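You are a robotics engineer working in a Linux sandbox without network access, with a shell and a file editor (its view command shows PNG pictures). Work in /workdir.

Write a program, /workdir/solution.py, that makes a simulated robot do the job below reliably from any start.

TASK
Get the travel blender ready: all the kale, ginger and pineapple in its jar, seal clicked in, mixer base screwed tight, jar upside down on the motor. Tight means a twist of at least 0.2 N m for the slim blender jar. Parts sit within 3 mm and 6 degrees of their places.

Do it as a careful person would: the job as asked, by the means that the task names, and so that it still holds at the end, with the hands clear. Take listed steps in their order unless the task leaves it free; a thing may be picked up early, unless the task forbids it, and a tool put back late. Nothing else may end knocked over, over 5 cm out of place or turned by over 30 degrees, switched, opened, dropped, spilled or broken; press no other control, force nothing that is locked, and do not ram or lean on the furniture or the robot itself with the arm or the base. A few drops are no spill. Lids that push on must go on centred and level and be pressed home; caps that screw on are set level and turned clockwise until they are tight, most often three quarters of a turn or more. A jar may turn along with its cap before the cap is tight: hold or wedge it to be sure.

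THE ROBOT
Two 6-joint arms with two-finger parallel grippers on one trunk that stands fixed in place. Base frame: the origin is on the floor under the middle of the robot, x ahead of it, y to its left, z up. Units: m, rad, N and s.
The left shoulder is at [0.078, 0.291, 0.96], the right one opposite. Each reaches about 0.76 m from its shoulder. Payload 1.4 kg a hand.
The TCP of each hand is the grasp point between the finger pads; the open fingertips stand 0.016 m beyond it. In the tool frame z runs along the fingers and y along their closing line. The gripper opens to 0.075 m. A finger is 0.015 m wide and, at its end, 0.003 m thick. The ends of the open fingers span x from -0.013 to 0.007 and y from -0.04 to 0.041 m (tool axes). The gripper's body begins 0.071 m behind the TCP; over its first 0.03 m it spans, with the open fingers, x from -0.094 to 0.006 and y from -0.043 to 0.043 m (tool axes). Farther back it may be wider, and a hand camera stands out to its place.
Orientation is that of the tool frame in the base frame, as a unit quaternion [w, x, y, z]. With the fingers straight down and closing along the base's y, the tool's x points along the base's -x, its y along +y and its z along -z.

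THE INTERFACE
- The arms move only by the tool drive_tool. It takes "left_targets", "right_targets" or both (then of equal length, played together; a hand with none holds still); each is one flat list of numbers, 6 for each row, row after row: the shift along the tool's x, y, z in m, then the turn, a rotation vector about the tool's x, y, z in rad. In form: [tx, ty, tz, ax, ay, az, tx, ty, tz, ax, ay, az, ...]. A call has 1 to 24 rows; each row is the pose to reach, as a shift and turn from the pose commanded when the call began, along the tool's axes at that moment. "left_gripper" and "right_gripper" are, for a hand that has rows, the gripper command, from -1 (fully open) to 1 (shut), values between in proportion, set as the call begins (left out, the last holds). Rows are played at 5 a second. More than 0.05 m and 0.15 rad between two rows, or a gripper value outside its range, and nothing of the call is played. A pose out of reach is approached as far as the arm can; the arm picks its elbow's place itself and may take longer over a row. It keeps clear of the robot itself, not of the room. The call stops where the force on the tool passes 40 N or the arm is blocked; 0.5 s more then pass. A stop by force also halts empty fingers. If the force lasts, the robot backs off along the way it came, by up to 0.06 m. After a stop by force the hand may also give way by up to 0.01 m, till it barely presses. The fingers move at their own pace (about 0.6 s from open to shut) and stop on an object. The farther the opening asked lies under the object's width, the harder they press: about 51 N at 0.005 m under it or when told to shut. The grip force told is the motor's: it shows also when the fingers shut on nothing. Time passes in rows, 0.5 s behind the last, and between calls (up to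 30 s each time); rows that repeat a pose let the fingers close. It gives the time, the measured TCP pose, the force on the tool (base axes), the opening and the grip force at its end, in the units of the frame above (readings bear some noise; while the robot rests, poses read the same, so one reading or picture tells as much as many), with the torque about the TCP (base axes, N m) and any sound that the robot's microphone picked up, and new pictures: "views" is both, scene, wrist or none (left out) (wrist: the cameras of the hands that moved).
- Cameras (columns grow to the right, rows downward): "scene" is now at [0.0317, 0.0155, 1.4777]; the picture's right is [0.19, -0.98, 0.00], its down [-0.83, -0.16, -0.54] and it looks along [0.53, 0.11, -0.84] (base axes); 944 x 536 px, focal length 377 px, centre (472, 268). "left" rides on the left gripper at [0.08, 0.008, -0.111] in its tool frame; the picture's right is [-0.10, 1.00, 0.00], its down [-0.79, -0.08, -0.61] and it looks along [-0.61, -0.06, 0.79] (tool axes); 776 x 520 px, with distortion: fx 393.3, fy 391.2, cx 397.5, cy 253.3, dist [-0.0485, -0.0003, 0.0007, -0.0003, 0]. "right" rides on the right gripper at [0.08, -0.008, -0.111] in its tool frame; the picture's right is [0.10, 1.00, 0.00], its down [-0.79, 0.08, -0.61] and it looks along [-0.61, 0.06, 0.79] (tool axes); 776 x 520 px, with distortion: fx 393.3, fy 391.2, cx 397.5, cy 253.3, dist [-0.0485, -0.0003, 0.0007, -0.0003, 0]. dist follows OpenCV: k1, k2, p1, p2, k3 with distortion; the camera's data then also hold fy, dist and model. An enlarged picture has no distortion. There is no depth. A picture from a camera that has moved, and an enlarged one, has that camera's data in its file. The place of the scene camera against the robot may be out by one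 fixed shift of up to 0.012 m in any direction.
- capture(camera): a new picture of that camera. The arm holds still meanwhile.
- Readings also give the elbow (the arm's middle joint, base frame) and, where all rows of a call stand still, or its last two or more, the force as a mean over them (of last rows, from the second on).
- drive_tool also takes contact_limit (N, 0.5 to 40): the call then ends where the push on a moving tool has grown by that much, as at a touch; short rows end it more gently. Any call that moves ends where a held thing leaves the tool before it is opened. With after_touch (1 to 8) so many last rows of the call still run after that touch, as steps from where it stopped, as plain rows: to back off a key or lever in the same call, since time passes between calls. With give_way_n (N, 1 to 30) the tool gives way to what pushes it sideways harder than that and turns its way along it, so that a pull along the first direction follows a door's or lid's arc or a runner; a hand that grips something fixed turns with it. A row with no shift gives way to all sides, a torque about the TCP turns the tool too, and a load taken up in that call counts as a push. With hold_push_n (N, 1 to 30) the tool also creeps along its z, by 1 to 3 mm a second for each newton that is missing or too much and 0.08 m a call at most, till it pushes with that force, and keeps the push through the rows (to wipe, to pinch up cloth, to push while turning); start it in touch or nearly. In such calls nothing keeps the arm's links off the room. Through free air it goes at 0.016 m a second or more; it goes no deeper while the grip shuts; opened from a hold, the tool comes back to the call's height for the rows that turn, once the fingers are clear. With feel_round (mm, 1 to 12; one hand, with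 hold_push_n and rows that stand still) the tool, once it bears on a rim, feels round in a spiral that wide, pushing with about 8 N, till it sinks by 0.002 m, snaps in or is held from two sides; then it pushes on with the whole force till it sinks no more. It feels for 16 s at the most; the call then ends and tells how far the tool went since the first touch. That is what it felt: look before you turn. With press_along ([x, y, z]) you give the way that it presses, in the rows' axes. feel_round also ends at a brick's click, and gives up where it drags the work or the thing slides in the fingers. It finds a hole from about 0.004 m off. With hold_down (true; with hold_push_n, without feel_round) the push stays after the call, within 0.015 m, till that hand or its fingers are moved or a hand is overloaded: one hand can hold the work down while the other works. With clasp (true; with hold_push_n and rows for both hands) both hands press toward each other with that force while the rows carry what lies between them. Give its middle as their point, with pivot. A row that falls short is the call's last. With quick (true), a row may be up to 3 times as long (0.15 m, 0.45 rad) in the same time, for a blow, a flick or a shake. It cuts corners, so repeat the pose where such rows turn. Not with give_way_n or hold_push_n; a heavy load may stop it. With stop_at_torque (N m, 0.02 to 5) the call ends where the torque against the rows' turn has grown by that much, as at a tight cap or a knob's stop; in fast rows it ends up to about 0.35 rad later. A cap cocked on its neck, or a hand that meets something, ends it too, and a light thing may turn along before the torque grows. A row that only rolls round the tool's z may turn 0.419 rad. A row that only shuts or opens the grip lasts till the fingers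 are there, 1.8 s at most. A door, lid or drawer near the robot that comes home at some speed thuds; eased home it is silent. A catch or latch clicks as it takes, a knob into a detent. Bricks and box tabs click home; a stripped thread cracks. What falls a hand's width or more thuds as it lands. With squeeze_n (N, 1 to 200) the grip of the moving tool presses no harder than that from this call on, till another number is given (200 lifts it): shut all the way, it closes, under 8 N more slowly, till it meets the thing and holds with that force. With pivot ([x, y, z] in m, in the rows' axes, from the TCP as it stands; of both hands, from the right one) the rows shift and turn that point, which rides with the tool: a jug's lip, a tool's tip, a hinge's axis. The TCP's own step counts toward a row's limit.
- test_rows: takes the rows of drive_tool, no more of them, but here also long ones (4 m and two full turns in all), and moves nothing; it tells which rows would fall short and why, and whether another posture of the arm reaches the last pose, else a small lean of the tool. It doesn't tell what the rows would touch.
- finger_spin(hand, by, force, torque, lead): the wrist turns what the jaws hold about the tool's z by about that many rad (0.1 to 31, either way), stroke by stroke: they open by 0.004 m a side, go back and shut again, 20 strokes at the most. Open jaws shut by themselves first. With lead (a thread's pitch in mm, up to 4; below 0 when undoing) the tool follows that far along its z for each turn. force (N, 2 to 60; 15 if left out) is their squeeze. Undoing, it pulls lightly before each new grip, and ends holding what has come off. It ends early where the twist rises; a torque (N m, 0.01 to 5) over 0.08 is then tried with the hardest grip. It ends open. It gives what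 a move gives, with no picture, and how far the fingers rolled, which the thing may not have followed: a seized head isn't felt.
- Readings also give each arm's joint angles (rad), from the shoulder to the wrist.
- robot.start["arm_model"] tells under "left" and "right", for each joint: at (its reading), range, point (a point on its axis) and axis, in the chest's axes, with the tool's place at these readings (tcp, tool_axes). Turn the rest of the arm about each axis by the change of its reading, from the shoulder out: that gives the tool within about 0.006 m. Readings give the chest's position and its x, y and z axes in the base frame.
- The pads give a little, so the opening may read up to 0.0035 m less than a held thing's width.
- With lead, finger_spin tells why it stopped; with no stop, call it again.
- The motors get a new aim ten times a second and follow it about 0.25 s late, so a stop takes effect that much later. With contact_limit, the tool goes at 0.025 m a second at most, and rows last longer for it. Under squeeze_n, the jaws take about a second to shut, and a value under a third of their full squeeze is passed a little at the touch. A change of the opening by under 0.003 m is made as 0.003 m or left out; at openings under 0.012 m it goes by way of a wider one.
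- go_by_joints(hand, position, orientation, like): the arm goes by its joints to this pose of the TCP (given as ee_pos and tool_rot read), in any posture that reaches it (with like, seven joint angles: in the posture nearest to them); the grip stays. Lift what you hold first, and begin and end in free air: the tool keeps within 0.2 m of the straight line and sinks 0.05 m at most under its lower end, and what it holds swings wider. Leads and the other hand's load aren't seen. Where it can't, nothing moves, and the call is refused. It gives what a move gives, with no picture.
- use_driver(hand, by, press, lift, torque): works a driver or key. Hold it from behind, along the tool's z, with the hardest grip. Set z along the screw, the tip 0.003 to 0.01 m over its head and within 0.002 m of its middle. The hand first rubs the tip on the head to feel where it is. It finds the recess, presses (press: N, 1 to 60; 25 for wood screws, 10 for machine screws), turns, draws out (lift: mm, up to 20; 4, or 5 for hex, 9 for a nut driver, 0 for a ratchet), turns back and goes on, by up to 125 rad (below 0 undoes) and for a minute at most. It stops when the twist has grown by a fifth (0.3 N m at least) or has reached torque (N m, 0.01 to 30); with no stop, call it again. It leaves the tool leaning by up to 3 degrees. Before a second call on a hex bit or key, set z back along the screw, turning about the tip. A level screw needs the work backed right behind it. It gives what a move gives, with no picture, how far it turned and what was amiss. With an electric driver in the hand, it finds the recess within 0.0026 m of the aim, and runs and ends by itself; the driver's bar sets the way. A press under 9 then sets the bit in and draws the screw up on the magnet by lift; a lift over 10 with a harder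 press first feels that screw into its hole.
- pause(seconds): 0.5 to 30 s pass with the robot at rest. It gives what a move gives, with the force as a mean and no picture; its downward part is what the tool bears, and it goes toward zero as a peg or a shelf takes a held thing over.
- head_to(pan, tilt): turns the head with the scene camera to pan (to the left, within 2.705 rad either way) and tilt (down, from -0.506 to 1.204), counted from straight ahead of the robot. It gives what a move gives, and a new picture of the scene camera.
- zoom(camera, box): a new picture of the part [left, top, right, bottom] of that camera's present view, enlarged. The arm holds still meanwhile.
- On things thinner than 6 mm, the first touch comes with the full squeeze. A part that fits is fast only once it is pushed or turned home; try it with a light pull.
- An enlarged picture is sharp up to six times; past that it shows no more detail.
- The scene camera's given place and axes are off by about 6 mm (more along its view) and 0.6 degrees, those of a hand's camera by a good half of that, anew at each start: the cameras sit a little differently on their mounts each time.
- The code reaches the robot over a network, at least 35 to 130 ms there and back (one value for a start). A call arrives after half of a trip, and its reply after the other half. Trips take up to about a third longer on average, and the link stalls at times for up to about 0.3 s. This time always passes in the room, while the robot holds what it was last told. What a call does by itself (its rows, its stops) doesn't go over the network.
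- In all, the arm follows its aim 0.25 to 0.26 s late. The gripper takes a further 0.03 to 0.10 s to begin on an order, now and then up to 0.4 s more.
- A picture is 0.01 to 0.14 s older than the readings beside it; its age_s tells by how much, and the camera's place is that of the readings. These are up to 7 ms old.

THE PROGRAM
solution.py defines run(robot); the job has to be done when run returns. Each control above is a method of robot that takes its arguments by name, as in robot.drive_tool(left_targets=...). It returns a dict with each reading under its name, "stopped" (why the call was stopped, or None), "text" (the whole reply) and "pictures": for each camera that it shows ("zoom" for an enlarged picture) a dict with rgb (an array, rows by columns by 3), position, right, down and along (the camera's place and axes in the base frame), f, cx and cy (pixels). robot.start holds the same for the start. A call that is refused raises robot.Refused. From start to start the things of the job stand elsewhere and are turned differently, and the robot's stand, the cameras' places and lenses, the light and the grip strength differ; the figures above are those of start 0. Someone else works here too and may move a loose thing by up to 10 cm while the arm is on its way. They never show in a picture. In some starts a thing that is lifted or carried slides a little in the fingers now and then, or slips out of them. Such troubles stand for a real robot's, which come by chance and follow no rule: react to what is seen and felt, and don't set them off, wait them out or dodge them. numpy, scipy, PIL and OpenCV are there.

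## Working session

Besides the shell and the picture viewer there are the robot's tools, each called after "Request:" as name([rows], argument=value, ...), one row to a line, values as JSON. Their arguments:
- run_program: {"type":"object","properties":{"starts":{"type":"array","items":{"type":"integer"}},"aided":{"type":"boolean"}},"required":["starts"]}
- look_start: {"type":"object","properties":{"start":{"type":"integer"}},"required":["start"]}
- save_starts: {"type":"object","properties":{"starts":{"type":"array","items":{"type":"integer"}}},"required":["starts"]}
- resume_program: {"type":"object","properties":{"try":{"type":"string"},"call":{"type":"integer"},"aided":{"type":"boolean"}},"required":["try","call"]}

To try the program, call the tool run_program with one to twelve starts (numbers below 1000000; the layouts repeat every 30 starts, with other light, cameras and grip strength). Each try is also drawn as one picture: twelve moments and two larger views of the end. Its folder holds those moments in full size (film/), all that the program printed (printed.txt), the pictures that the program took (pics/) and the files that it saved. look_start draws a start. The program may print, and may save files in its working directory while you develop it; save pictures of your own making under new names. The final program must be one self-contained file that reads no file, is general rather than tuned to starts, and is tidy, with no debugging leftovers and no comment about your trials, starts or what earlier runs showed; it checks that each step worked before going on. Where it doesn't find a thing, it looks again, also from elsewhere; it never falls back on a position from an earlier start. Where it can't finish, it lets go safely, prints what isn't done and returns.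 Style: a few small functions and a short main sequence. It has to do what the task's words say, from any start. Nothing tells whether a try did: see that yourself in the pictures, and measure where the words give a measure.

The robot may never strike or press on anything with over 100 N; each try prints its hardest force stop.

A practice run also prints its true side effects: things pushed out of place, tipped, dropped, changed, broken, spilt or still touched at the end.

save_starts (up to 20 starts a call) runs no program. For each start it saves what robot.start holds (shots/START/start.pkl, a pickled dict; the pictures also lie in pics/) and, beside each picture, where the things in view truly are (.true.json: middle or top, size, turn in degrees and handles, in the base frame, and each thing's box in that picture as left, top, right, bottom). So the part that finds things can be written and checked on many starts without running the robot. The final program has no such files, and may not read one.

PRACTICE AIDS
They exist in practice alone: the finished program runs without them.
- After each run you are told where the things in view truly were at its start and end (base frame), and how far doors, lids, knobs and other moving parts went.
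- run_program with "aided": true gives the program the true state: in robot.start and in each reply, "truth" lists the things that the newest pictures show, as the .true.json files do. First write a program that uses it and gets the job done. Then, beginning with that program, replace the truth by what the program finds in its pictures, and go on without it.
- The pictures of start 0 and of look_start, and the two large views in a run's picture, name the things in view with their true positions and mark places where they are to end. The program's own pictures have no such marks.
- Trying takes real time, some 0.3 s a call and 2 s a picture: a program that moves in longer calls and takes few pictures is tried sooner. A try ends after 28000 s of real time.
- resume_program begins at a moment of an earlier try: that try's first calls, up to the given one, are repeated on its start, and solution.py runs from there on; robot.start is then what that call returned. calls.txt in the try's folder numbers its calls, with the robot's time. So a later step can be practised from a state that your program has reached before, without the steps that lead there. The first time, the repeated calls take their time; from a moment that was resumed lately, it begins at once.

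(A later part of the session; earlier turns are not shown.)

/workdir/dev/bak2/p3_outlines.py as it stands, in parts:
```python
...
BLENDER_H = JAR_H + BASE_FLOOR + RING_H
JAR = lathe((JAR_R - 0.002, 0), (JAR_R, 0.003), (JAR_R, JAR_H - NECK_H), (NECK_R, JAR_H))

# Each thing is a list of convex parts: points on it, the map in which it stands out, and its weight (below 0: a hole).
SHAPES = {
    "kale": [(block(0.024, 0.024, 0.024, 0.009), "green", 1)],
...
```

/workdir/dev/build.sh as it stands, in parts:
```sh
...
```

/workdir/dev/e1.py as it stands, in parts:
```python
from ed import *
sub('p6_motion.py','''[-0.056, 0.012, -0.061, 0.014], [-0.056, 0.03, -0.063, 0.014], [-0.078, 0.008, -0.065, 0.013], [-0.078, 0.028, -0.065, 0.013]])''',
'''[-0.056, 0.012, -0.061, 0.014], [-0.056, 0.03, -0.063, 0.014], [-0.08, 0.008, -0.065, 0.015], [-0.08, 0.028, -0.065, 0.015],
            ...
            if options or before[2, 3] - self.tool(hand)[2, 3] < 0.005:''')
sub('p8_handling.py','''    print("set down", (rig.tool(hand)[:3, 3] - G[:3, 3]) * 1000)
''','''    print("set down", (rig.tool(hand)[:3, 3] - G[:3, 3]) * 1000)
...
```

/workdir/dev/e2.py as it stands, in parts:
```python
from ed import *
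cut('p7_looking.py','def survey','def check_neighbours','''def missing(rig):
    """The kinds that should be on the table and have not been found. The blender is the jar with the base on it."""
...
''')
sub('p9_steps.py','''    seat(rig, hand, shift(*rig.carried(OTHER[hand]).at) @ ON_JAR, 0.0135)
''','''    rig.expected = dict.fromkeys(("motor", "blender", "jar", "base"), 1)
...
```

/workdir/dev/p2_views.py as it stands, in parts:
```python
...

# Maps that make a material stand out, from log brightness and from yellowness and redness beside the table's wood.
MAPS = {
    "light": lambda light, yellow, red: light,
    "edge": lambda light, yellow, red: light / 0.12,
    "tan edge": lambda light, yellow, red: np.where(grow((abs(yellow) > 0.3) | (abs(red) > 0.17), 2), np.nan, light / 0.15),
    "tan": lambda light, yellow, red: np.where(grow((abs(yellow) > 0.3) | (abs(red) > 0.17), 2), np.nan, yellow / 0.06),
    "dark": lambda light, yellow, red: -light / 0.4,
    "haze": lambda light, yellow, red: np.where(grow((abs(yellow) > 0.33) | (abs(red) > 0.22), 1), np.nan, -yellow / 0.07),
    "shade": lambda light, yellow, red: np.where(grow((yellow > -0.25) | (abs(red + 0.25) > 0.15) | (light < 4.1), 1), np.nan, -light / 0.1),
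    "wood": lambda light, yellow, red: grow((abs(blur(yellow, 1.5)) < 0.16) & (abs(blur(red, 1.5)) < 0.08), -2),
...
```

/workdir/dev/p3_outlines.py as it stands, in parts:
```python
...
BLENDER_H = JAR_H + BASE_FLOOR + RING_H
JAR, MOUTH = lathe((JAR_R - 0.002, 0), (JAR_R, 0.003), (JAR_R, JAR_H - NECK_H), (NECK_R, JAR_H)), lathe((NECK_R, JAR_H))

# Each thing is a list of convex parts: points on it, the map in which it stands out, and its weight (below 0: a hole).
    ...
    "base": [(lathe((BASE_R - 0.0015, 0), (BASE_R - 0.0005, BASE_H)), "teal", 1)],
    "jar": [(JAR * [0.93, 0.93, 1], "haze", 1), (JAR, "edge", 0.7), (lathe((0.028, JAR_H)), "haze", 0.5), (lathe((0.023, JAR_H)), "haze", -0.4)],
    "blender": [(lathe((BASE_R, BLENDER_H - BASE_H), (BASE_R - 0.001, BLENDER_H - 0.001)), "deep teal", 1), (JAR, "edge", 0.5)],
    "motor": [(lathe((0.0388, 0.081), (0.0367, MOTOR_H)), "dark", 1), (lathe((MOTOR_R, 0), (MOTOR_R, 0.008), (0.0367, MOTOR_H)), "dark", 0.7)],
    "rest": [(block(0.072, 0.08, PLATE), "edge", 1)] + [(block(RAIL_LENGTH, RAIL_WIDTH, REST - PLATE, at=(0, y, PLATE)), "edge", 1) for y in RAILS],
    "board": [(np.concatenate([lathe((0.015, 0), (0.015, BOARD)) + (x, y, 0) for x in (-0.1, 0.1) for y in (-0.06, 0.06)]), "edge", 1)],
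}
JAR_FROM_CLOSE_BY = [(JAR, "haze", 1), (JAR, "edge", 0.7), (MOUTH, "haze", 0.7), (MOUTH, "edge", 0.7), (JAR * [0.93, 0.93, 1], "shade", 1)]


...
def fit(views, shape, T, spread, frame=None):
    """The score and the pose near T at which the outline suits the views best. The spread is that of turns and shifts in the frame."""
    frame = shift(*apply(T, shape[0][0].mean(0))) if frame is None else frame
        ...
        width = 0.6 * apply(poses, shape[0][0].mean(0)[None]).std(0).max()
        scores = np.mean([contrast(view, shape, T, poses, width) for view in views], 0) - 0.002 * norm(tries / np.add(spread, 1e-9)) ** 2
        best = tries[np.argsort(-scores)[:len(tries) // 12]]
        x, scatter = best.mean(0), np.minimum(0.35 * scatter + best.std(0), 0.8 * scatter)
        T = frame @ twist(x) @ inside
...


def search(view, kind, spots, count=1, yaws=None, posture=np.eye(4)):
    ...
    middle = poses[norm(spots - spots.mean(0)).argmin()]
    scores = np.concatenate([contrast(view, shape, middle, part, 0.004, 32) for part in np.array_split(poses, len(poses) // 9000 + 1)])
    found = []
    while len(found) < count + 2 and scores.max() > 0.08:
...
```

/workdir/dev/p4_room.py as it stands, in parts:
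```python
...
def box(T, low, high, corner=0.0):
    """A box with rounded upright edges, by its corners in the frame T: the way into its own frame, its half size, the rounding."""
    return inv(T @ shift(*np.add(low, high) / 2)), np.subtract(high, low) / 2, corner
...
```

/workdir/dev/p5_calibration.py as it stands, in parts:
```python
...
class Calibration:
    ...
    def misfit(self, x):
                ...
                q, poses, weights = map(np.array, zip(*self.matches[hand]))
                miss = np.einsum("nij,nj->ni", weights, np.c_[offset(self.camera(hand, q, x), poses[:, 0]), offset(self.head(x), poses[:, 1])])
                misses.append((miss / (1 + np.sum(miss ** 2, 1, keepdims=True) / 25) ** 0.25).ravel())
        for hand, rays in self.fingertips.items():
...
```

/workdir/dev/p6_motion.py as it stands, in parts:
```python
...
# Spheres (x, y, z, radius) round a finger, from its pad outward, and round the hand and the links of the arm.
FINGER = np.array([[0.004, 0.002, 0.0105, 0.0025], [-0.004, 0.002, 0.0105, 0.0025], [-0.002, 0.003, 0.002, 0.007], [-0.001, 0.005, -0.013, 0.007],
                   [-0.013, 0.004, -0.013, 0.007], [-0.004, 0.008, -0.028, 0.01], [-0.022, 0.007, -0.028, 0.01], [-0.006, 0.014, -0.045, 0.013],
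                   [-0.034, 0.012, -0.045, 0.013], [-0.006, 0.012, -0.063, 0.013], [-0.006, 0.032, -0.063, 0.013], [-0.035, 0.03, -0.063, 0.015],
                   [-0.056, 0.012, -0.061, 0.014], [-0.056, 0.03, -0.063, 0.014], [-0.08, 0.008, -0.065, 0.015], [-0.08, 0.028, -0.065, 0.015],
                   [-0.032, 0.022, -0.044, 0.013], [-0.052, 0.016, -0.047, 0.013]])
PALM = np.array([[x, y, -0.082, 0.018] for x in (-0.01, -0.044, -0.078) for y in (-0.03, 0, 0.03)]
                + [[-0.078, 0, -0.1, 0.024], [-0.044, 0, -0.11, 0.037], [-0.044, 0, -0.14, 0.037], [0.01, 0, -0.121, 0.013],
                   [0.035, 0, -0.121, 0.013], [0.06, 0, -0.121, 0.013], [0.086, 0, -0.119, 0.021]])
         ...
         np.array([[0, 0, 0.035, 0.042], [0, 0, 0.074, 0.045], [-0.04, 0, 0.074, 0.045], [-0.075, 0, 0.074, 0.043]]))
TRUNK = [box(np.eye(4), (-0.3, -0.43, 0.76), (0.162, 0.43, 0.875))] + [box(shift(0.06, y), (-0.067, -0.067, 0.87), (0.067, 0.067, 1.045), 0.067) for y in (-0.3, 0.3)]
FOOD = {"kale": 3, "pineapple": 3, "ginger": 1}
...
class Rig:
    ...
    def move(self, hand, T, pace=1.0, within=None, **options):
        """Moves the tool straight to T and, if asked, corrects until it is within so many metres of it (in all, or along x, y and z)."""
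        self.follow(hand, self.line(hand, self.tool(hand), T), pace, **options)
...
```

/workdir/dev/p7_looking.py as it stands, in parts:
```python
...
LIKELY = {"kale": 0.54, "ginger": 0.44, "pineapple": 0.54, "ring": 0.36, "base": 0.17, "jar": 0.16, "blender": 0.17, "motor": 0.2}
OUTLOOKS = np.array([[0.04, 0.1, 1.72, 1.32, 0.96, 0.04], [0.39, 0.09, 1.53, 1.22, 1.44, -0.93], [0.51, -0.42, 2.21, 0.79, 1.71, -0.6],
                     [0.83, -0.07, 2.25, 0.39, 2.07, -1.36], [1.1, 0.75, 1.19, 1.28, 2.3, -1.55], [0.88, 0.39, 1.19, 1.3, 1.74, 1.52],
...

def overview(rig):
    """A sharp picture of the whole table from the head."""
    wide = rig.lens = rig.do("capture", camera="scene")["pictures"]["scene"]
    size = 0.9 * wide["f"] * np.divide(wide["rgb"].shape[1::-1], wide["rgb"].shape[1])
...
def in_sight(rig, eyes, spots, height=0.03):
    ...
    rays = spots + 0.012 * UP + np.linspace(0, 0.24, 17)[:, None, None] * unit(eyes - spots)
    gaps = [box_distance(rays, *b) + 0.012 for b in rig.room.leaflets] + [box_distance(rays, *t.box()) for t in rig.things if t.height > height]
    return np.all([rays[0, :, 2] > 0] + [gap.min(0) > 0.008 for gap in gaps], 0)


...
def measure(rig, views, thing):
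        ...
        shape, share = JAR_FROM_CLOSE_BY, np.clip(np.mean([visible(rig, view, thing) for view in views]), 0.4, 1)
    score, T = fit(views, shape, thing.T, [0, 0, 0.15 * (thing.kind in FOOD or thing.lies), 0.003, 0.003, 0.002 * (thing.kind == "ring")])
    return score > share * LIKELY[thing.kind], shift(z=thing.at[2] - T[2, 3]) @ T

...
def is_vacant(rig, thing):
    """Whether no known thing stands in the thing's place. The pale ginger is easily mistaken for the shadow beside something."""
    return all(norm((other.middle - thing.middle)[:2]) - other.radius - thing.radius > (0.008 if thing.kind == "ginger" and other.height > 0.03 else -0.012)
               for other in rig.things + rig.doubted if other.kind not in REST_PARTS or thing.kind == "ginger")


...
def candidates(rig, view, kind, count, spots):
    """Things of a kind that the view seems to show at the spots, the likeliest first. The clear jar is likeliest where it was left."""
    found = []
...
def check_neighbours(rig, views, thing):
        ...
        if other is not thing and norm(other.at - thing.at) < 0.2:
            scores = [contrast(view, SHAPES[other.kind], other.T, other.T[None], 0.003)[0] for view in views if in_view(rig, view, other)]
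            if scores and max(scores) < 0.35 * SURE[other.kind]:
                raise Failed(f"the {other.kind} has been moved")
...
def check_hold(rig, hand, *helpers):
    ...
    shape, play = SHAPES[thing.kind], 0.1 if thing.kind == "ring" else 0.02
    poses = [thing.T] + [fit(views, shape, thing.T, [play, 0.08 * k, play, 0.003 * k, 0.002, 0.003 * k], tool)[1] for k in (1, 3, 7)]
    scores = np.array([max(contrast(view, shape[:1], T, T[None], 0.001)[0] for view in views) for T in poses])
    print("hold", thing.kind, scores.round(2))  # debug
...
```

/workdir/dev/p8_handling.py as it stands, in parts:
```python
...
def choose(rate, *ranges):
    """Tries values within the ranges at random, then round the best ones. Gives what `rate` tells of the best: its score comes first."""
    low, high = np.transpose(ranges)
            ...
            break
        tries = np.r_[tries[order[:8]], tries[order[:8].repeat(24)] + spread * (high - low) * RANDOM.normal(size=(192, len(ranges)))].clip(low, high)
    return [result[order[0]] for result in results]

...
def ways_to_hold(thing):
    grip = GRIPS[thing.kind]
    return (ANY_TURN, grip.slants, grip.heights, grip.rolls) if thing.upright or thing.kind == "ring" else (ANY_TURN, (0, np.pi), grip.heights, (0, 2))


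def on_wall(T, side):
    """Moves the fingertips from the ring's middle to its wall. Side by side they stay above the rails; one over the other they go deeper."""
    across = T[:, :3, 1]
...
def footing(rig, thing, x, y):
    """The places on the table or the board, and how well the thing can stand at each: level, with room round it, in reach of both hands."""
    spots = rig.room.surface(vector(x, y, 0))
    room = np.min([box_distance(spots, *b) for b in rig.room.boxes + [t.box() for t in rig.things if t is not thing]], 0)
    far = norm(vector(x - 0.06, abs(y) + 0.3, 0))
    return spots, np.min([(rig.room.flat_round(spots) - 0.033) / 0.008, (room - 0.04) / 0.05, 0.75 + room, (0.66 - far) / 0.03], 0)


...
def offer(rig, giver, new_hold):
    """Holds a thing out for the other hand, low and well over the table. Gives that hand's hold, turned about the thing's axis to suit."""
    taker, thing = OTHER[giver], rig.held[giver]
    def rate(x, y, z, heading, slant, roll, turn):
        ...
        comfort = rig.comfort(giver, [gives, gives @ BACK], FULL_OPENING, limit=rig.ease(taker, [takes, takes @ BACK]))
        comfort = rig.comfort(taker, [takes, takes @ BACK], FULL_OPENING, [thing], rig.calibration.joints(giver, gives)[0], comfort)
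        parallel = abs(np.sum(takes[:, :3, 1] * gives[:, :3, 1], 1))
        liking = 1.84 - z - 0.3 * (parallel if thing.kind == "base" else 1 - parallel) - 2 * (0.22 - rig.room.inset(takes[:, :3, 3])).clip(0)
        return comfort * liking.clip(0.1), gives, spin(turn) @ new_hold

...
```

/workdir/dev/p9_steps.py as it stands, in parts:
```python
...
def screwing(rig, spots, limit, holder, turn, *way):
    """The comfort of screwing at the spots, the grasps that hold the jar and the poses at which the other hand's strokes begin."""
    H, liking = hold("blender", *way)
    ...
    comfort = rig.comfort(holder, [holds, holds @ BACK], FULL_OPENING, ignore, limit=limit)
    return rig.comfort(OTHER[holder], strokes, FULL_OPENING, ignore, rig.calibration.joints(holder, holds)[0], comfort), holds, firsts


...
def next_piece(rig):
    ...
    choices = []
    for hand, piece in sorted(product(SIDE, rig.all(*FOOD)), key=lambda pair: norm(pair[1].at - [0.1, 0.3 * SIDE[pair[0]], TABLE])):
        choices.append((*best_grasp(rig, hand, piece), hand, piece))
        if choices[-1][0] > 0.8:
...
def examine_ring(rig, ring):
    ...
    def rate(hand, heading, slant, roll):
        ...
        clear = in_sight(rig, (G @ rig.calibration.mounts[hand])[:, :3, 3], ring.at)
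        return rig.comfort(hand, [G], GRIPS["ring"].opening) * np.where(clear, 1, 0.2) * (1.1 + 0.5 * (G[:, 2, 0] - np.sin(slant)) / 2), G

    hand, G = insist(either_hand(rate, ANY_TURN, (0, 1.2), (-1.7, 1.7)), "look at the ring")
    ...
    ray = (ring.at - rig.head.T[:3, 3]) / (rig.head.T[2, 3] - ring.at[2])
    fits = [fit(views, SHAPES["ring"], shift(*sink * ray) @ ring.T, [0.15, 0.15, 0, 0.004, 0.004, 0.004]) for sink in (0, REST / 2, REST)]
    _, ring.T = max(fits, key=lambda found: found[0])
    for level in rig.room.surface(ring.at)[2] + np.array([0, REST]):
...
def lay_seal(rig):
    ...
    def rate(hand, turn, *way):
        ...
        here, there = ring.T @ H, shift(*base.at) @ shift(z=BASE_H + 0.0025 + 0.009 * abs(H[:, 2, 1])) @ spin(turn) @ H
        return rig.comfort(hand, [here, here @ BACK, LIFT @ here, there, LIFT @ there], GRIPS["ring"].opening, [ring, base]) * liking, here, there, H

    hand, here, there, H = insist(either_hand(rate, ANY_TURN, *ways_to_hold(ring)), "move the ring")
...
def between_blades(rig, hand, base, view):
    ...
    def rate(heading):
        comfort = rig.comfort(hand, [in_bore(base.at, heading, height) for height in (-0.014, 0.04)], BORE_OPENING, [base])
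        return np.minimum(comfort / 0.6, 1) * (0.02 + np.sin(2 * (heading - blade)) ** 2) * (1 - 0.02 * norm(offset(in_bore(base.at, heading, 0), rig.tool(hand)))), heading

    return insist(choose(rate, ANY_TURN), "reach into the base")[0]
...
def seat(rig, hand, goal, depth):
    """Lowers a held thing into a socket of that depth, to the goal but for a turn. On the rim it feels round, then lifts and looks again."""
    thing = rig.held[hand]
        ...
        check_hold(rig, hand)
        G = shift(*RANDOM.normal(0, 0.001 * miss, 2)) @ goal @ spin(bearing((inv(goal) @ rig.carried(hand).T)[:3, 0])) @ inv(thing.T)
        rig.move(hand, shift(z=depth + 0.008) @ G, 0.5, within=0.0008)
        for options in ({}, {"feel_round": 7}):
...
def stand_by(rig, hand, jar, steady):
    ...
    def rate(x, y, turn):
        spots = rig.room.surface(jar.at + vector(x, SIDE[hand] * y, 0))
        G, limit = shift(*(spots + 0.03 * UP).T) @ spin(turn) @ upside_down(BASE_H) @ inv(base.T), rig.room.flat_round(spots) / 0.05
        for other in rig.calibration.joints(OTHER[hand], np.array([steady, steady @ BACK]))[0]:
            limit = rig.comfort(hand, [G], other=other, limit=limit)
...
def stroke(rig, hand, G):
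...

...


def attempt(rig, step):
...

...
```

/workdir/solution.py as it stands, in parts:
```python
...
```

```bash
cd /workdir/dev && cat ed.py && cat > /tmp/tidy.py <<'EOF'
from ed import sub
f='p2_views.py'
sub(f,'''# Maps that make a material stand out, from log brightness and from yellowness and redness beside the table's wood.
''','''def unless(covered, margin, values):
    """The values, with gaps where something of another colour may cover the material."""
    return np.where(grow(covered, margin), np.nan, values)


# Maps that make a material stand out, from log brightness and from yellowness and redness beside the table's wood.
''')
sub(f,'np.where(grow((abs(yellow) > 0.3) | (abs(red) > 0.17), 2), np.nan, light / 0.15)','unless((abs(yellow) > 0.3) | (abs(red) > 0.17), 2, light / 0.15)')
sub(f,'np.where(grow((abs(yellow) > 0.3) | (abs(red) > 0.17), 2), np.nan, yellow / 0.06)','unless((abs(yellow) > 0.3) | (abs(red) > 0.17), 2, yellow / 0.06)')
sub(f,'np.where(grow((abs(yellow) > 0.33) | (abs(red) > 0.22), 1), np.nan, -yellow / 0.07)','unless((abs(yellow) > 0.33) | (abs(red) > 0.22), 1, -yellow / 0.07)')
sub(f,'np.where(grow((yellow > -0.25) | (abs(red + 0.25) > 0.15) | (light < 4.1), 1), np.nan, -light / 0.1)','unless((yellow > -0.25) | (abs(red + 0.25) > 0.15) | (light < 4.1), 1, -light / 0.1)')

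f='p3_outlines.py'
sub(f,'''(JAR, "edge", 0.7), (lathe((0.028, JAR_H)), "haze", 0.5), (lathe''','''(JAR, "edge", 0.7),
            (lathe((0.028, JAR_H)), "haze", 0.5), (lathe''')
sub(f,'''"dark", 1), (lathe((MOTOR_R, 0)''','''"dark", 1),
              (lathe((MOTOR_R, 0)''')
sub(f,'''"edge", 1)] + [(block(RAIL_LENGTH, RAIL_WIDTH, REST - PLATE, at=(0, y, PLATE)), "edge", 1) for y in RAILS],''','''"edge", 1),
             *((block(RAIL_LENGTH, RAIL_WIDTH, REST - PLATE, at=(0, y, PLATE)), "edge", 1) for y in RAILS)],''')
sub(f,'''np.concatenate([lathe((0.015, 0), (0.015, BOARD)) + (x, y, 0) for x in (-0.1, 0.1) for y in (-0.06, 0.06)])''','''np.concatenate([BOARD_CORNER + (x, y, 0) for x in (-0.1, 0.1) for y in (-0.06, 0.06)])''')
sub(f,'''JAR, MOUTH = lathe((JAR_R - 0.002, 0), (JAR_R, 0.003), (JAR_R, JAR_H - NECK_H), (NECK_R, JAR_H)), lathe((NECK_R, JAR_H))
''','''JAR = lathe((JAR_R - 0.002, 0), (JAR_R, 0.003), (JAR_R, JAR_H - NECK_H), (NECK_R, JAR_H))
MOUTH = lathe((NECK_R, JAR_H))
BOARD_CORNER = lathe((0.015, 0), (0.015, BOARD))
''')
sub(f,'''(MOUTH, "edge", 0.7), (JAR * [0.93, 0.93, 1], "shade", 1)]''','''(MOUTH, "edge", 0.7),
                     (JAR * [0.93, 0.93, 1], "shade", 1)]''')
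sub(f,'''"""The score and the pose near T at which the outline suits the views best. The spread is that of turns and shifts in the frame."""''',
 '''"""The score and the pose near T at which the outline suits the views best; `spread`: turns and shifts in the frame."""''')
sub(f,'''        scores = np.mean([contrast(view, shape, T, poses, width) for view in views], 0) - 0.002 * norm(tries / np.add(spread, 1e-9)) ** 2
''','''        scores = np.mean([contrast(view, shape, T, poses, width) for view in views], 0)
        scores = scores - 0.002 * norm(tries / np.add(spread, 1e-9)) ** 2
''')
sub(f,'''    scores = np.concatenate([contrast(view, shape, middle, part, 0.004, 32) for part in np.array_split(poses, len(poses) // 9000 + 1)])
''','''    batches = np.array_split(poses, len(poses) // 9000 + 1)
    scores = np.concatenate([contrast(view, shape, middle, batch, 0.004, 32) for batch in batches])
''')

f='p4_room.py'
sub(f,'''"""A box with rounded upright edges, by its corners in the frame T: the way into its own frame, its half size, the rounding."""''',
 '''"""A box with rounded upright edges, from its corners in T: the way into its frame, its half size, the rounding."""''')

f='p5_calibration.py'
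sub(f,'''                miss = np.einsum("nij,nj->ni", weights, np.c_[offset(self.camera(hand, q, x), poses[:, 0]), offset(self.head(x), poses[:, 1])])
''','''                offsets = np.c_[offset(self.camera(hand, q, x), poses[:, 0]), offset(self.head(x), poses[:, 1])]
                miss = np.einsum("nij,nj->ni", weights, offsets)
''')

f='p6_motion.py'
s=open(f).read()
a=s.index('FINGER = np.array('); b=s.index('PALM = ')
s=s[:a]+'''FINGER = np.array([[0.004, 0.002, 0.0105, 0.0025], [-0.004, 0.002, 0.0105, 0.0025], [-0.002, 0.003, 0.002, 0.007],
                   [-0.001, 0.005, -0.013, 0.007], [-0.013, 0.004, -0.013, 0.007], [-0.004, 0.008, -0.028, 0.01],
                   [-0.022, 0.007, -0.028, 0.01], [-0.006, 0.014, -0.045, 0.013], [-0.034, 0.012, -0.045, 0.013],
                   [-0.006, 0.012, -0.063, 0.013], [-0.006, 0.032, -0.063, 0.013], [-0.035, 0.03, -0.063, 0.015],
                   [-0.056, 0.012, -0.061, 0.014], [-0.056, 0.03, -0.063, 0.014], [-0.08, 0.008, -0.065, 0.015],
                   [-0.08, 0.028, -0.065, 0.015], [-0.032, 0.022, -0.044, 0.013], [-0.052, 0.016, -0.047, 0.013]])
'''+s[b:]
open(f,'w').write(s)
sub(f,'''TRUNK = [box(np.eye(4), (-0.3, -0.43, 0.76), (0.162, 0.43, 0.875))] + [box(shift(0.06, y), (-0.067, -0.067, 0.87), (0.067, 0.067, 1.045), 0.067) for y in (-0.3, 0.3)]''',
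'''TRUNK = [box(np.eye(4), (-0.3, -0.43, 0.76), (0.162, 0.43, 0.875)),
         *(box(shift(0.06, y), (-0.067, -0.067, 0.87), (0.067, 0.067, 1.045), 0.067) for y in (-0.3, 0.3))]''')
sub(f,'''"""Moves the tool straight to T and, if asked, corrects until it is within so many metres of it (in all, or along x, y and z)."""''',
'''"""Moves the tool straight to T and, if asked, corrects till it is within so many metres (in all, or by axis)."""''')

f='p7_looking.py'
s=open(f).read()
a=s.index('OUTLOOKS = np.array('); b=s.index('\n\ndef overview')
s=s[:a]+'''# Postures from which a hand's camera sees the table from many sides.
OUTLOOKS = np.array([[0.04, 0.1, 1.72, 1.32, 0.96, 0.04], [0.39, 0.09, 1.53, 1.22, 1.44, -0.93],
                     [0.51, -0.42, 2.21, 0.79, 1.71, -0.6], [0.83, -0.07, 2.25, 0.39, 2.07, -1.36],
                     [1.1, 0.75, 1.19, 1.28, 2.3, -1.55], [0.88, 0.39, 1.19, 1.3, 1.74, 1.52],
                     [0.27, 0.44, 1.49, 1.06, 1.15, 1.03], [0.27, -0.24, 2.38, 0.39, 0.98, 1.68]])
'''+s[b:]
open(f,'w').write(s)
sub(f,'''    gaps = [box_distance(rays, *b) + 0.012 for b in rig.room.leaflets] + [box_distance(rays, *t.box()) for t in rig.things if t.height > height]
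''','''    gaps = [box_distance(rays, *b) + 0.012 for b in rig.room.leaflets]
    gaps += [box_distance(rays, *t.box()) for t in rig.things if t.height > height]
''')
sub(f,'''    score, T = fit(views, shape, thing.T, [0, 0, 0.15 * (thing.kind in FOOD or thing.lies), 0.003, 0.003, 0.002 * (thing.kind == "ring")])
''','''    spread = [0, 0, 0.15 * (thing.kind in FOOD or thing.lies), 0.003, 0.003, 0.002 * (thing.kind == "ring")]
    score, T = fit(views, shape, thing.T, spread)
''')
sub(f,'''    """Whether no known thing stands in the thing's place. The pale ginger is easily mistaken for the shadow beside something."""
    return all(norm((other.middle - thing.middle)[:2]) - other.radius - thing.radius > (0.008 if thing.kind == "ginger" and other.height > 0.03 else -0.012)
               for other in rig.things + rig.doubted if other.kind not in REST_PARTS or thing.kind == "ginger")
''','''    """Whether no known thing stands in the thing's place. The pale ginger looks much like the shadow beside something."""
    pale = thing.kind == "ginger"
    for other in rig.things + rig.doubted:
        gap = norm((other.middle - thing.middle)[:2]) - other.radius - thing.radius
        if gap < (0.008 if pale and other.height > 0.03 else -0.012) and (pale or other.kind not in REST_PARTS):
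            return False
    return True
''')
sub(f,'''"""Things of a kind that the view seems to show at the spots, the likeliest first. The clear jar is likeliest where it was left."""''',
'''"""What the view seems to show of a kind at the spots, the likeliest first. The jar is likeliest where it was left."""''')
sub(f,'''            scores = [contrast(view, SHAPES[other.kind], other.T, other.T[None], 0.003)[0] for view in views if in_view(rig, view, other)]
''','''            showing = [view for view in views if in_view(rig, view, other)]
            scores = [contrast(view, SHAPES[other.kind], other.T, other.T[None], 0.003)[0] for view in showing]
''')
sub(f,'''    poses = [thing.T] + [fit(views, shape, thing.T, [play, 0.08 * k, play, 0.003 * k, 0.002, 0.003 * k], tool)[1] for k in (1, 3, 7)]
''','''    spreads = [[play, 0.08 * k, play, 0.003 * k, 0.002, 0.003 * k] for k in (1, 3, 7)]
    poses = [thing.T] + [fit(views, shape, thing.T, spread, tool)[1] for spread in spreads]
''')

f='p8_handling.py'
sub(f,'''"""Tries values within the ranges at random, then round the best ones. Gives what `rate` tells of the best: its score comes first."""''',
'''"""Tries random values within the ranges, then round the best ones. Gives what `rate` tells of the best, score first."""''')
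sub(f,'''        tries = np.r_[tries[order[:8]], tries[order[:8].repeat(24)] + spread * (high - low) * RANDOM.normal(size=(192, len(ranges)))].clip(low, high)
''','''        nearby = tries[order[:8].repeat(24)] + spread * (high - low) * RANDOM.normal(size=(192, len(ranges)))
        tries = np.r_[tries[order[:8]], nearby].clip(low, high)
''')
sub(f,'''    return (ANY_TURN, grip.slants, grip.heights, grip.rolls) if thing.upright or thing.kind == "ring" else (ANY_TURN, (0, np.pi), grip.heights, (0, 2))
''','''    if thing.upright or thing.kind == "ring":
        return ANY_TURN, grip.slants, grip.heights, grip.rolls
    return ANY_TURN, (0, np.pi), grip.heights, (0, 2)
''')
sub(f,'''"""Moves the fingertips from the ring's middle to its wall. Side by side they stay above the rails; one over the other they go deeper."""''',
'''"""Moves the fingertips from the ring's middle to its wall: above the rails if side by side, deeper if one is lower."""''')
sub(f,'''"""The places on the table or the board, and how well the thing can stand at each: level, with room round it, in reach of both hands."""''',
'''"""Places on the table or the board, and how well the thing stands at each: level, clear, in reach of both hands."""''')
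sub(f,'''    far = norm(vector(x - 0.06, abs(y) + 0.3, 0))
    return spots, np.min([(rig.room.flat_round(spots) - 0.033) / 0.008, (room - 0.04) / 0.05, 0.75 + room, (0.66 - far) / 0.03], 0)
''','''    flat, far = rig.room.flat_round(spots), norm(vector(x - 0.06, abs(y) + 0.3, 0))
    return spots, np.min([(flat - 0.033) / 0.008, (room - 0.04) / 0.05, 0.75 + room, (0.66 - far) / 0.03], 0)
''')
sub(f,'''"""Holds a thing out for the other hand, low and well over the table. Gives that hand's hold, turned about the thing's axis to suit."""''',
'''"""Holds a thing out low and well over the table. Gives the other hand's hold, turned about the thing's axis to suit."""''')
sub(f,'''        comfort = rig.comfort(taker, [takes, takes @ BACK], FULL_OPENING, [thing], rig.calibration.joints(giver, gives)[0], comfort)
        parallel = abs(np.sum(takes[:, :3, 1] * gives[:, :3, 1], 1))
        liking = 1.84 - z - 0.3 * (parallel if thing.kind == "base" else 1 - parallel) - 2 * (0.22 - rig.room.inset(takes[:, :3, 3])).clip(0)
''','''        giving = rig.calibration.joints(giver, gives)[0]
        comfort = rig.comfort(taker, [takes, takes @ BACK], FULL_OPENING, [thing], giving, comfort)
        parallel = abs(np.sum(takes[:, :3, 1] * gives[:, :3, 1], 1))
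        near_edge = (0.22 - rig.room.inset(takes[:, :3, 3])).clip(0)
        liking = 1.84 - z - 0.3 * (parallel if thing.kind == "base" else 1 - parallel) - 2 * near_edge
''')

f='p9_steps.py'
sub(f,'''"""The comfort of screwing at the spots, the grasps that hold the jar and the poses at which the other hand's strokes begin."""''',
'''"""The comfort of screwing at the spots, the grasps that hold the jar and where the other hand's strokes begin."""''')
sub(f,'''    return rig.comfort(OTHER[holder], strokes, FULL_OPENING, ignore, rig.calibration.joints(holder, holds)[0], comfort), holds, firsts
''','''    holding = rig.calibration.joints(holder, holds)[0]
    return rig.comfort(OTHER[holder], strokes, FULL_OPENING, ignore, holding, comfort), holds, firsts
''')
sub(f,'''    for hand, piece in sorted(product(SIDE, rig.all(*FOOD)), key=lambda pair: norm(pair[1].at - [0.1, 0.3 * SIDE[pair[0]], TABLE])):
''','''    pairs = product(SIDE, rig.all(*FOOD))
    for hand, piece in sorted(pairs, key=lambda pair: norm(pair[1].at - [0.1, 0.3 * SIDE[pair[0]], TABLE])):
''')
sub(f,'''        return rig.comfort(hand, [G], GRIPS["ring"].opening) * np.where(clear, 1, 0.2) * (1.1 + 0.5 * (G[:, 2, 0] - np.sin(slant)) / 2), G
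''','''        liking = np.where(clear, 1, 0.2) * (1.1 + 0.25 * (G[:, 2, 0] - np.sin(slant)))
        return rig.comfort(hand, [G], GRIPS["ring"].opening) * liking, G
''')
sub(f,'''    fits = [fit(views, SHAPES["ring"], shift(*sink * ray) @ ring.T, [0.15, 0.15, 0, 0.004, 0.004, 0.004]) for sink in (0, REST / 2, REST)]
''','''    guesses = [shift(*sink * ray) @ ring.T for sink in (0, REST / 2, REST)]
    fits = [fit(views, SHAPES["ring"], T, [0.15, 0.15, 0, 0.004, 0.004, 0.004]) for T in guesses]
''')
sub(f,'''        return rig.comfort(hand, [here, here @ BACK, LIFT @ here, there, LIFT @ there], GRIPS["ring"].opening, [ring, base]) * liking, here, there, H
''','''        stages = [here, here @ BACK, LIFT @ here, there, LIFT @ there]
        return rig.comfort(hand, stages, GRIPS["ring"].opening, [ring, base]) * liking, here, there, H
''')
sub(f,'''        return np.minimum(comfort / 0.6, 1) * (0.02 + np.sin(2 * (heading - blade)) ** 2) * (1 - 0.02 * norm(offset(in_bore(base.at, heading, 0), rig.tool(hand)))), heading
''','''        between_two = 0.02 + np.sin(2 * (heading - blade)) ** 2
        detour = norm(offset(in_bore(base.at, heading, 0), rig.tool(hand)))
        return np.minimum(comfort / 0.6, 1) * between_two * (1 - 0.02 * detour), heading
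''')
sub(f,'''"""Lowers a held thing into a socket of that depth, to the goal but for a turn. On the rim it feels round, then lifts and looks again."""''',
'''"""Lowers a held thing to its goal in a socket of that depth. On the rim it feels round, then lifts and looks again."""''')
sub(f,'''        G = shift(*RANDOM.normal(0, 0.001 * miss, 2)) @ goal @ spin(bearing((inv(goal) @ rig.carried(hand).T)[:3, 0])) @ inv(thing.T)
''','''        turn = spin(bearing((inv(goal) @ rig.carried(hand).T)[:3, 0]))
        G = shift(*RANDOM.normal(0, 0.001 * miss, 2)) @ goal @ turn @ inv(thing.T)
''')
sub(f,'''        G, limit = shift(*(spots + 0.03 * UP).T) @ spin(turn) @ upside_down(BASE_H) @ inv(base.T), rig.room.flat_round(spots) / 0.05
''','''        G = shift(*(spots + 0.03 * UP).T) @ spin(turn) @ upside_down(BASE_H) @ inv(base.T)
        limit = rig.room.flat_round(spots) / 0.05
''')
sub(f,'''"""Grips the base at G and turns it clockwise as far as the wrist goes. It is tight if it resists right from that fresh grip."""''',
'''"""Grips the base at G and turns it clockwise as far as the wrist goes. It is tight if it resists from that fresh grip."""''')
sub(f,'''    stopped = rig.rows(hand, inv(chain(hand, rig.q(hand))[-1]) @ chain(hand, q)[-1], stop_at_torque=0.35, hold_push_n=3)["stopped"]
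''','''    turning = inv(chain(hand, rig.q(hand))[-1]) @ chain(hand, q)[-1]
    stopped = rig.rows(hand, turning, stop_at_torque=0.35, hold_push_n=3)["stopped"]
''')
sub(f,'''        except Failed as failure:
            print(f"Trying again, since {failure}.")
''','''        except SETBACKS as failure:
            print(f"Trying again: {failure}.")
''')
sub(f,'with suppress(Failed):','with suppress(*SETBACKS):')
sub(f,'''# ---------------------------------------------------------------- the job

''','''# ---------------------------------------------------------------- the job

# A measurement that has nothing to go on counts as a failed step.
SETBACKS = Failed, ValueError, IndexError, cv2.error

''')
EOF
PYTHONPATH=. python3 /tmp/tidy.py && ./final.sh && awk 'length>125{print FILENAME":"FNR": "length}' final.py | wc -l; awk 'length>130{print FILENAME":"FNR": "length}' final.py; grep -n "Trying again" *.py *.sh | grep -v "^lib\|^final.py"; cat harness.py; cat stub.py
```

```text
def sub(f,a,b,n=1):
    s=open(f).read(); assert s.count(a)>=1,(f,a); open(f,'w').write(s.replace(a,b) if n==0 else s.replace(a,b,n))
def cut(f,a,b,new):
    s=open(f).read(); i=s.index(a); j=s.index(b,i) if b else len(s); open(f,'w').write(s[:i]+new+s[j:])
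19
p9_steps.py:389:            print(f"Trying again: {failure}.")
"""Development harness: logging, checkpoints."""
import sys,os,pickle,time
os.environ['OMP_NUM_THREADS']='1'; os.environ['OPENBLAS_NUM_THREADS']='1'
import lib
from lib import *
cv2.setNumThreads(1)
np.set_printoptions(precision=4,suppress=True,linewidth=200)
class Logged:
    def __init__(s,robot,n=0): s._r=robot; s.n=n; s.start=robot.start; s.Refused=robot.Refused; s.truth={}; s.verbose=False; s.seen={}
    def __getattr__(s,name):
        f=getattr(s._r,name)
        def g(**k):
            r=f(**k); s.n+=1
            for t in r.get('truth',[]): s.truth[t['name']]=t
            if r.get('truth'):
                s.last_truth=r['truth']; s.seen.update({(t['name'],tuple(t['centre'])):t for t in r['truth']})
            if notes(r) or r.get('stopped'): print('  [%d]'%s.n,name,{a:b for a,b in k.items() if 'targets' not in a},'->',r.get('stopped'),notes(r))
            return r
        return g
def notes(r): return ' | '.join(l for l in r['text'].split('\n') if not l.startswith(('left_','right_','time:','chest','head pan','left joints allow','right joints allow','taken')) and 'of its own' not in l)[:400]
def checkpoint(rig,name,**extra):
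    robot=rig.robot; maps=rig.head.maps,rig.head.channels; rig.robot=None; rig.head.maps={}; rig.head.channels=None; rig.state.pop('pictures',None)
    pickle.dump((rig,robot.n,extra),open(name+'.pkl','wb')); rig.robot=robot; rig.head.maps,rig.head.channels=maps
    print('CHECKPOINT',name,'call',robot.n)
def restore(robot,path):
    lib.Rig0=getattr(lib,'Rig0',lib.Rig); rig,n,extra=pickle.load(open(path,'rb')); h=rig.head
    rig.head=View(dict(rgb=h.rgb,f=h.f[0],cx=h.centre[0]+.5,cy=h.centre[1]+.5),h.T)
    rig.heard=getattr(rig,'heard',''); rig.remembered=getattr(rig,'remembered',[]); rig.upset=getattr(rig,'upset',set())
    if not hasattr(rig,'expected'): rig.expected={'motor':1,'jar':1,'base':1,'ring':1,**FOOD}; rig.doubted=[]; rig.room=Room(rig.head)
    if not hasattr(rig.room,'leaflets'): rig.room=Room(rig.head)
    if robot: rig.robot=Logged(robot,n); rig.state.update(robot.start)
    return rig,extra
def headzoom(rig,P,r):
    w=rig.head; f0=rig.lens['f']; c=np.array([rig.lens['cx'],rig.lens['cy']])
    X=apply(inv(w.T),np.array(P,float)); u,v=X[:2]/X[2]*f0+c; s=max(f0*r/X[2],536/12)
    p=rig.do('zoom',camera='scene',box=[int(u-s*944/536),int(v-s),int(u+s*944/536),int(v+s)])['pictures']['zoom']
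    return View(p,w.T,w.wood)
def spheres_on(rig,v,hands=SIDE):
    im=np.clip(v.rgb*1.6,0,255).astype(np.uint8)
    for h in hands:
        for p,r in zip(*rig.spheres(h,rig.q(h))):
            z=apply(inv(v.T),p)[2]
            if z>0.05: cv2.circle(im,tuple(np.int32(v.project(p).clip(-9999,9999))),int(r*v.f[0]/z),(255,0,255),1)
    return im
def put(name,im): cv2.imwrite(name+'.png',im[...,::-1])
def thing(rig,kind): return [t for t in rig.things if t.kind==kind][0]
def wristzoom(rig,hand,P,r):
    T=rig.calibration.camera(hand,rig.q(hand)); X=apply(inv(T),np.array(P,float)); u,v=X[:2]/X[2]*392+(397,253); s=max(392*r/X[2],44)
    u=np.clip(u,s*1.5,776-s*1.5); v=np.clip(v,s,520-s)
    p=rig.do('zoom',camera=hand,box=[int(u-s*1.49),int(v-s),int(u+s*1.49),int(v+s)])['pictures']['zoom']
    N=chain(hand,rig.q(hand))[-1]@rig.calibration.mounts[hand]
    return View(p,T@inv(N)@camera_pose(p),rig.wood[hand])
SHOTS=[]
def shot(v,label='',gain=1.4,w=520):
    im=v if isinstance(v,np.ndarray) else v.rgb
    im=cv2.resize(np.clip(im*float(gain),0,255).astype(np.uint8),(w,int(w*im.shape[0]/im.shape[1])),interpolation=cv2.INTER_AREA); im=np.pad(im,((0,max(0,int(w*0.675)-im.shape[0])),(0,0),(0,0)))[:int(w*0.675)]
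    cv2.putText(im,'%d %s'%(len(SHOTS),label),(4,16),0,0.55,(255,0,255),2); SHOTS.append(im)
    ims=SHOTS+[0*im]*(-len(SHOTS)%3)
    for k in range(0,len(ims),12): put('sheet%d'%(k//12),np.vstack([np.hstack(ims[i:i+3]) for i in range(k,min(k+12,len(ims)),3)]))
def tell(rig,*names):
    for n in names:
        for k,t in rig.robot.truth.items():
            if n in k: print('    truth',k,t['centre'],t['size'],'yaw',t['yaw'],'tilt',t['tilt'],t['foot_top_z'])
def status(rig,hand,label=''):
    s=rig.state; T=rig.tool(hand)
    print(label,'[%d] t=%.0f'%(rig.robot.n,s['time']),hand,T[:3,3].round(4),'open',s[hand+'_opening'],'ff',s[hand+'_finger_force'],'F',s[hand+'_force'],'M',s[hand+'_wrist_torque'])
def heading_to(hand,p): return bearing(np.array(p)-[0.06,0.3*SIDE[hand],0])
def track(rig,hand,label=''):
    """true blender pose against the model"""
    rig.do('capture',camera='scene'); rig.do('capture',camera=hand); t=rig.robot.truth; a,j=np.array(t['small mixer base']['centre']),np.array(t['slim blender jar']['centre'])
    b=rig.held[hand]; B=rig.tool(hand)@b.T; ax=unit(j-a); R=rig.tool(hand)[:3,:3]
    print(label,'[%d] t=%.0f'%(rig.robot.n,rig.state['time']),'jar-model in blender frame',(B[:3,:3].T@(j-apply(B,[0,0,BLENDER_H-JAR_H/2]))*1000).round(1),'tool: jar',(apply(inv(rig.tool(hand)),j)*1000).round(1),'axis',(R.T@ax).round(3),'model',b.T[:3,2].round(3),'down',(-R[2]).round(2),'open',rig.opening(hand),rig.state[hand+'_finger_force'])
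KEY={'kale':'kale','ginger':'nub','pineapple':'pineapple','ring':'seal','base':'mixer','jar':'jar','motor':'motor','blender':'jar'}
def true_things(rig):
    """all things from the newest scene + wrist pictures"""
    return rig.robot.last_truth
def compare(rig,truth):
    out=[]
    for t in rig.things:
        c=[np.array(u['centre']) for u in truth if KEY.get(t.kind,'?') in u['name']]
        if c: d=min(((t.at+t.height/2*UP-p) for p in c),key=norm); out.append((t.kind,d*1000))
    m=np.median([d for _,d in out],0); print('offset',m.round(1),' '.join('%s(%.0f,%.0f)'%(k[:3],*(d-m)[:2]) for k,d in out))
import sys; sys.path.insert(0,'/workdir/dev')
from trial import *
def run(robot): trial(robot)
```

```bash
cd /workdir/dev && cat dry.sh && ./dry.sh 0 2 2>&1 | tail -15; python3 -m pyflakes final.py 2>&1 | head; python3 -c "import final; print('ok')"; grep -n "print(" final.py; grep -n "#" final.py | grep -v "^.*# ----" | head -30; cp final.py ../solution.py; wc -l ../solution.py
```

```text
#!/bin/bash
cd /workdir/dev; ./build.sh; a=(); b=(); i=0; for k in "$@"; do if ((i%2)); then b+=($k); else a+=($k); fi; ((i++)); done
python3 fake.py ${a[@]} > /tmp/a.txt 2>&1 & if ((${#b[@]})); then python3 fake.py ${b[@]} > /tmp/b.txt 2>&1; else : > /tmp/b.txt; fi; wait; cat /tmp/a.txt /tmp/b.txt | sort -n -s
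offer at [0.408 0.044 0.921] 0.127
offer at [0.478 0.019 0.95 ] 0.158
0 cpu 39 t 313 food 0.91 | stand jar R0.90 | move jar R1.00 | jar at [0.28 0.23 0.75] | stand base L0.95 | move base R0.97 | move ring R0.73 | press seal in L1.00 | base at [0.34 0.02 0.74] | screw base on R0.71 | take base 0.98 | hand base over 0.53 | reach over motor L0.96 | take blender 1.00 | hand blender over 0.74
offer at [0.461 0.123 1.005] 0.225
offer at [0.476 0.098 0.938] 0.218
2 cpu 43 t 272 food 0.90 | stand jar R0.88 | move jar L1.00 | jar at [0.25 0.25 0.75] | move ring R0.97 | press seal in L0.93 | base at [0.4  0.11 0.74] | screw base on R0.77 | take base 0.92 | hand base over 0.83 | reach over motor L1.00 | take blender 1.00 | hand blender over 0.86
python3.13: No module named pyflakes
ok
1423:            print(f"Something like {piece.kind} lies out of reach beside the jar.")
1727:            print(f"Trying again: {failure}.")
1738:        print("Not done: " + ", ".join(name for _, name in steps) + ".")
189:# Maps that make a material stand out, from log brightness and from yellowness and redness beside the table's wood.
267:# Each thing is a list of convex parts: points on it, the map in which it stands out, and its weight (below 0: a hole).
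600:# Spheres (x, y, z, radius) round a finger, from its pad outward, and round the hand and the links of the arm.
829:# The scores at which a thing counts as found anywhere, and as seen again at its place.
832:# Postures from which a hand's camera sees the table from many sides.
1713:# A measurement that has nothing to go on counts as a failed step.
1741 ../solution.py
```

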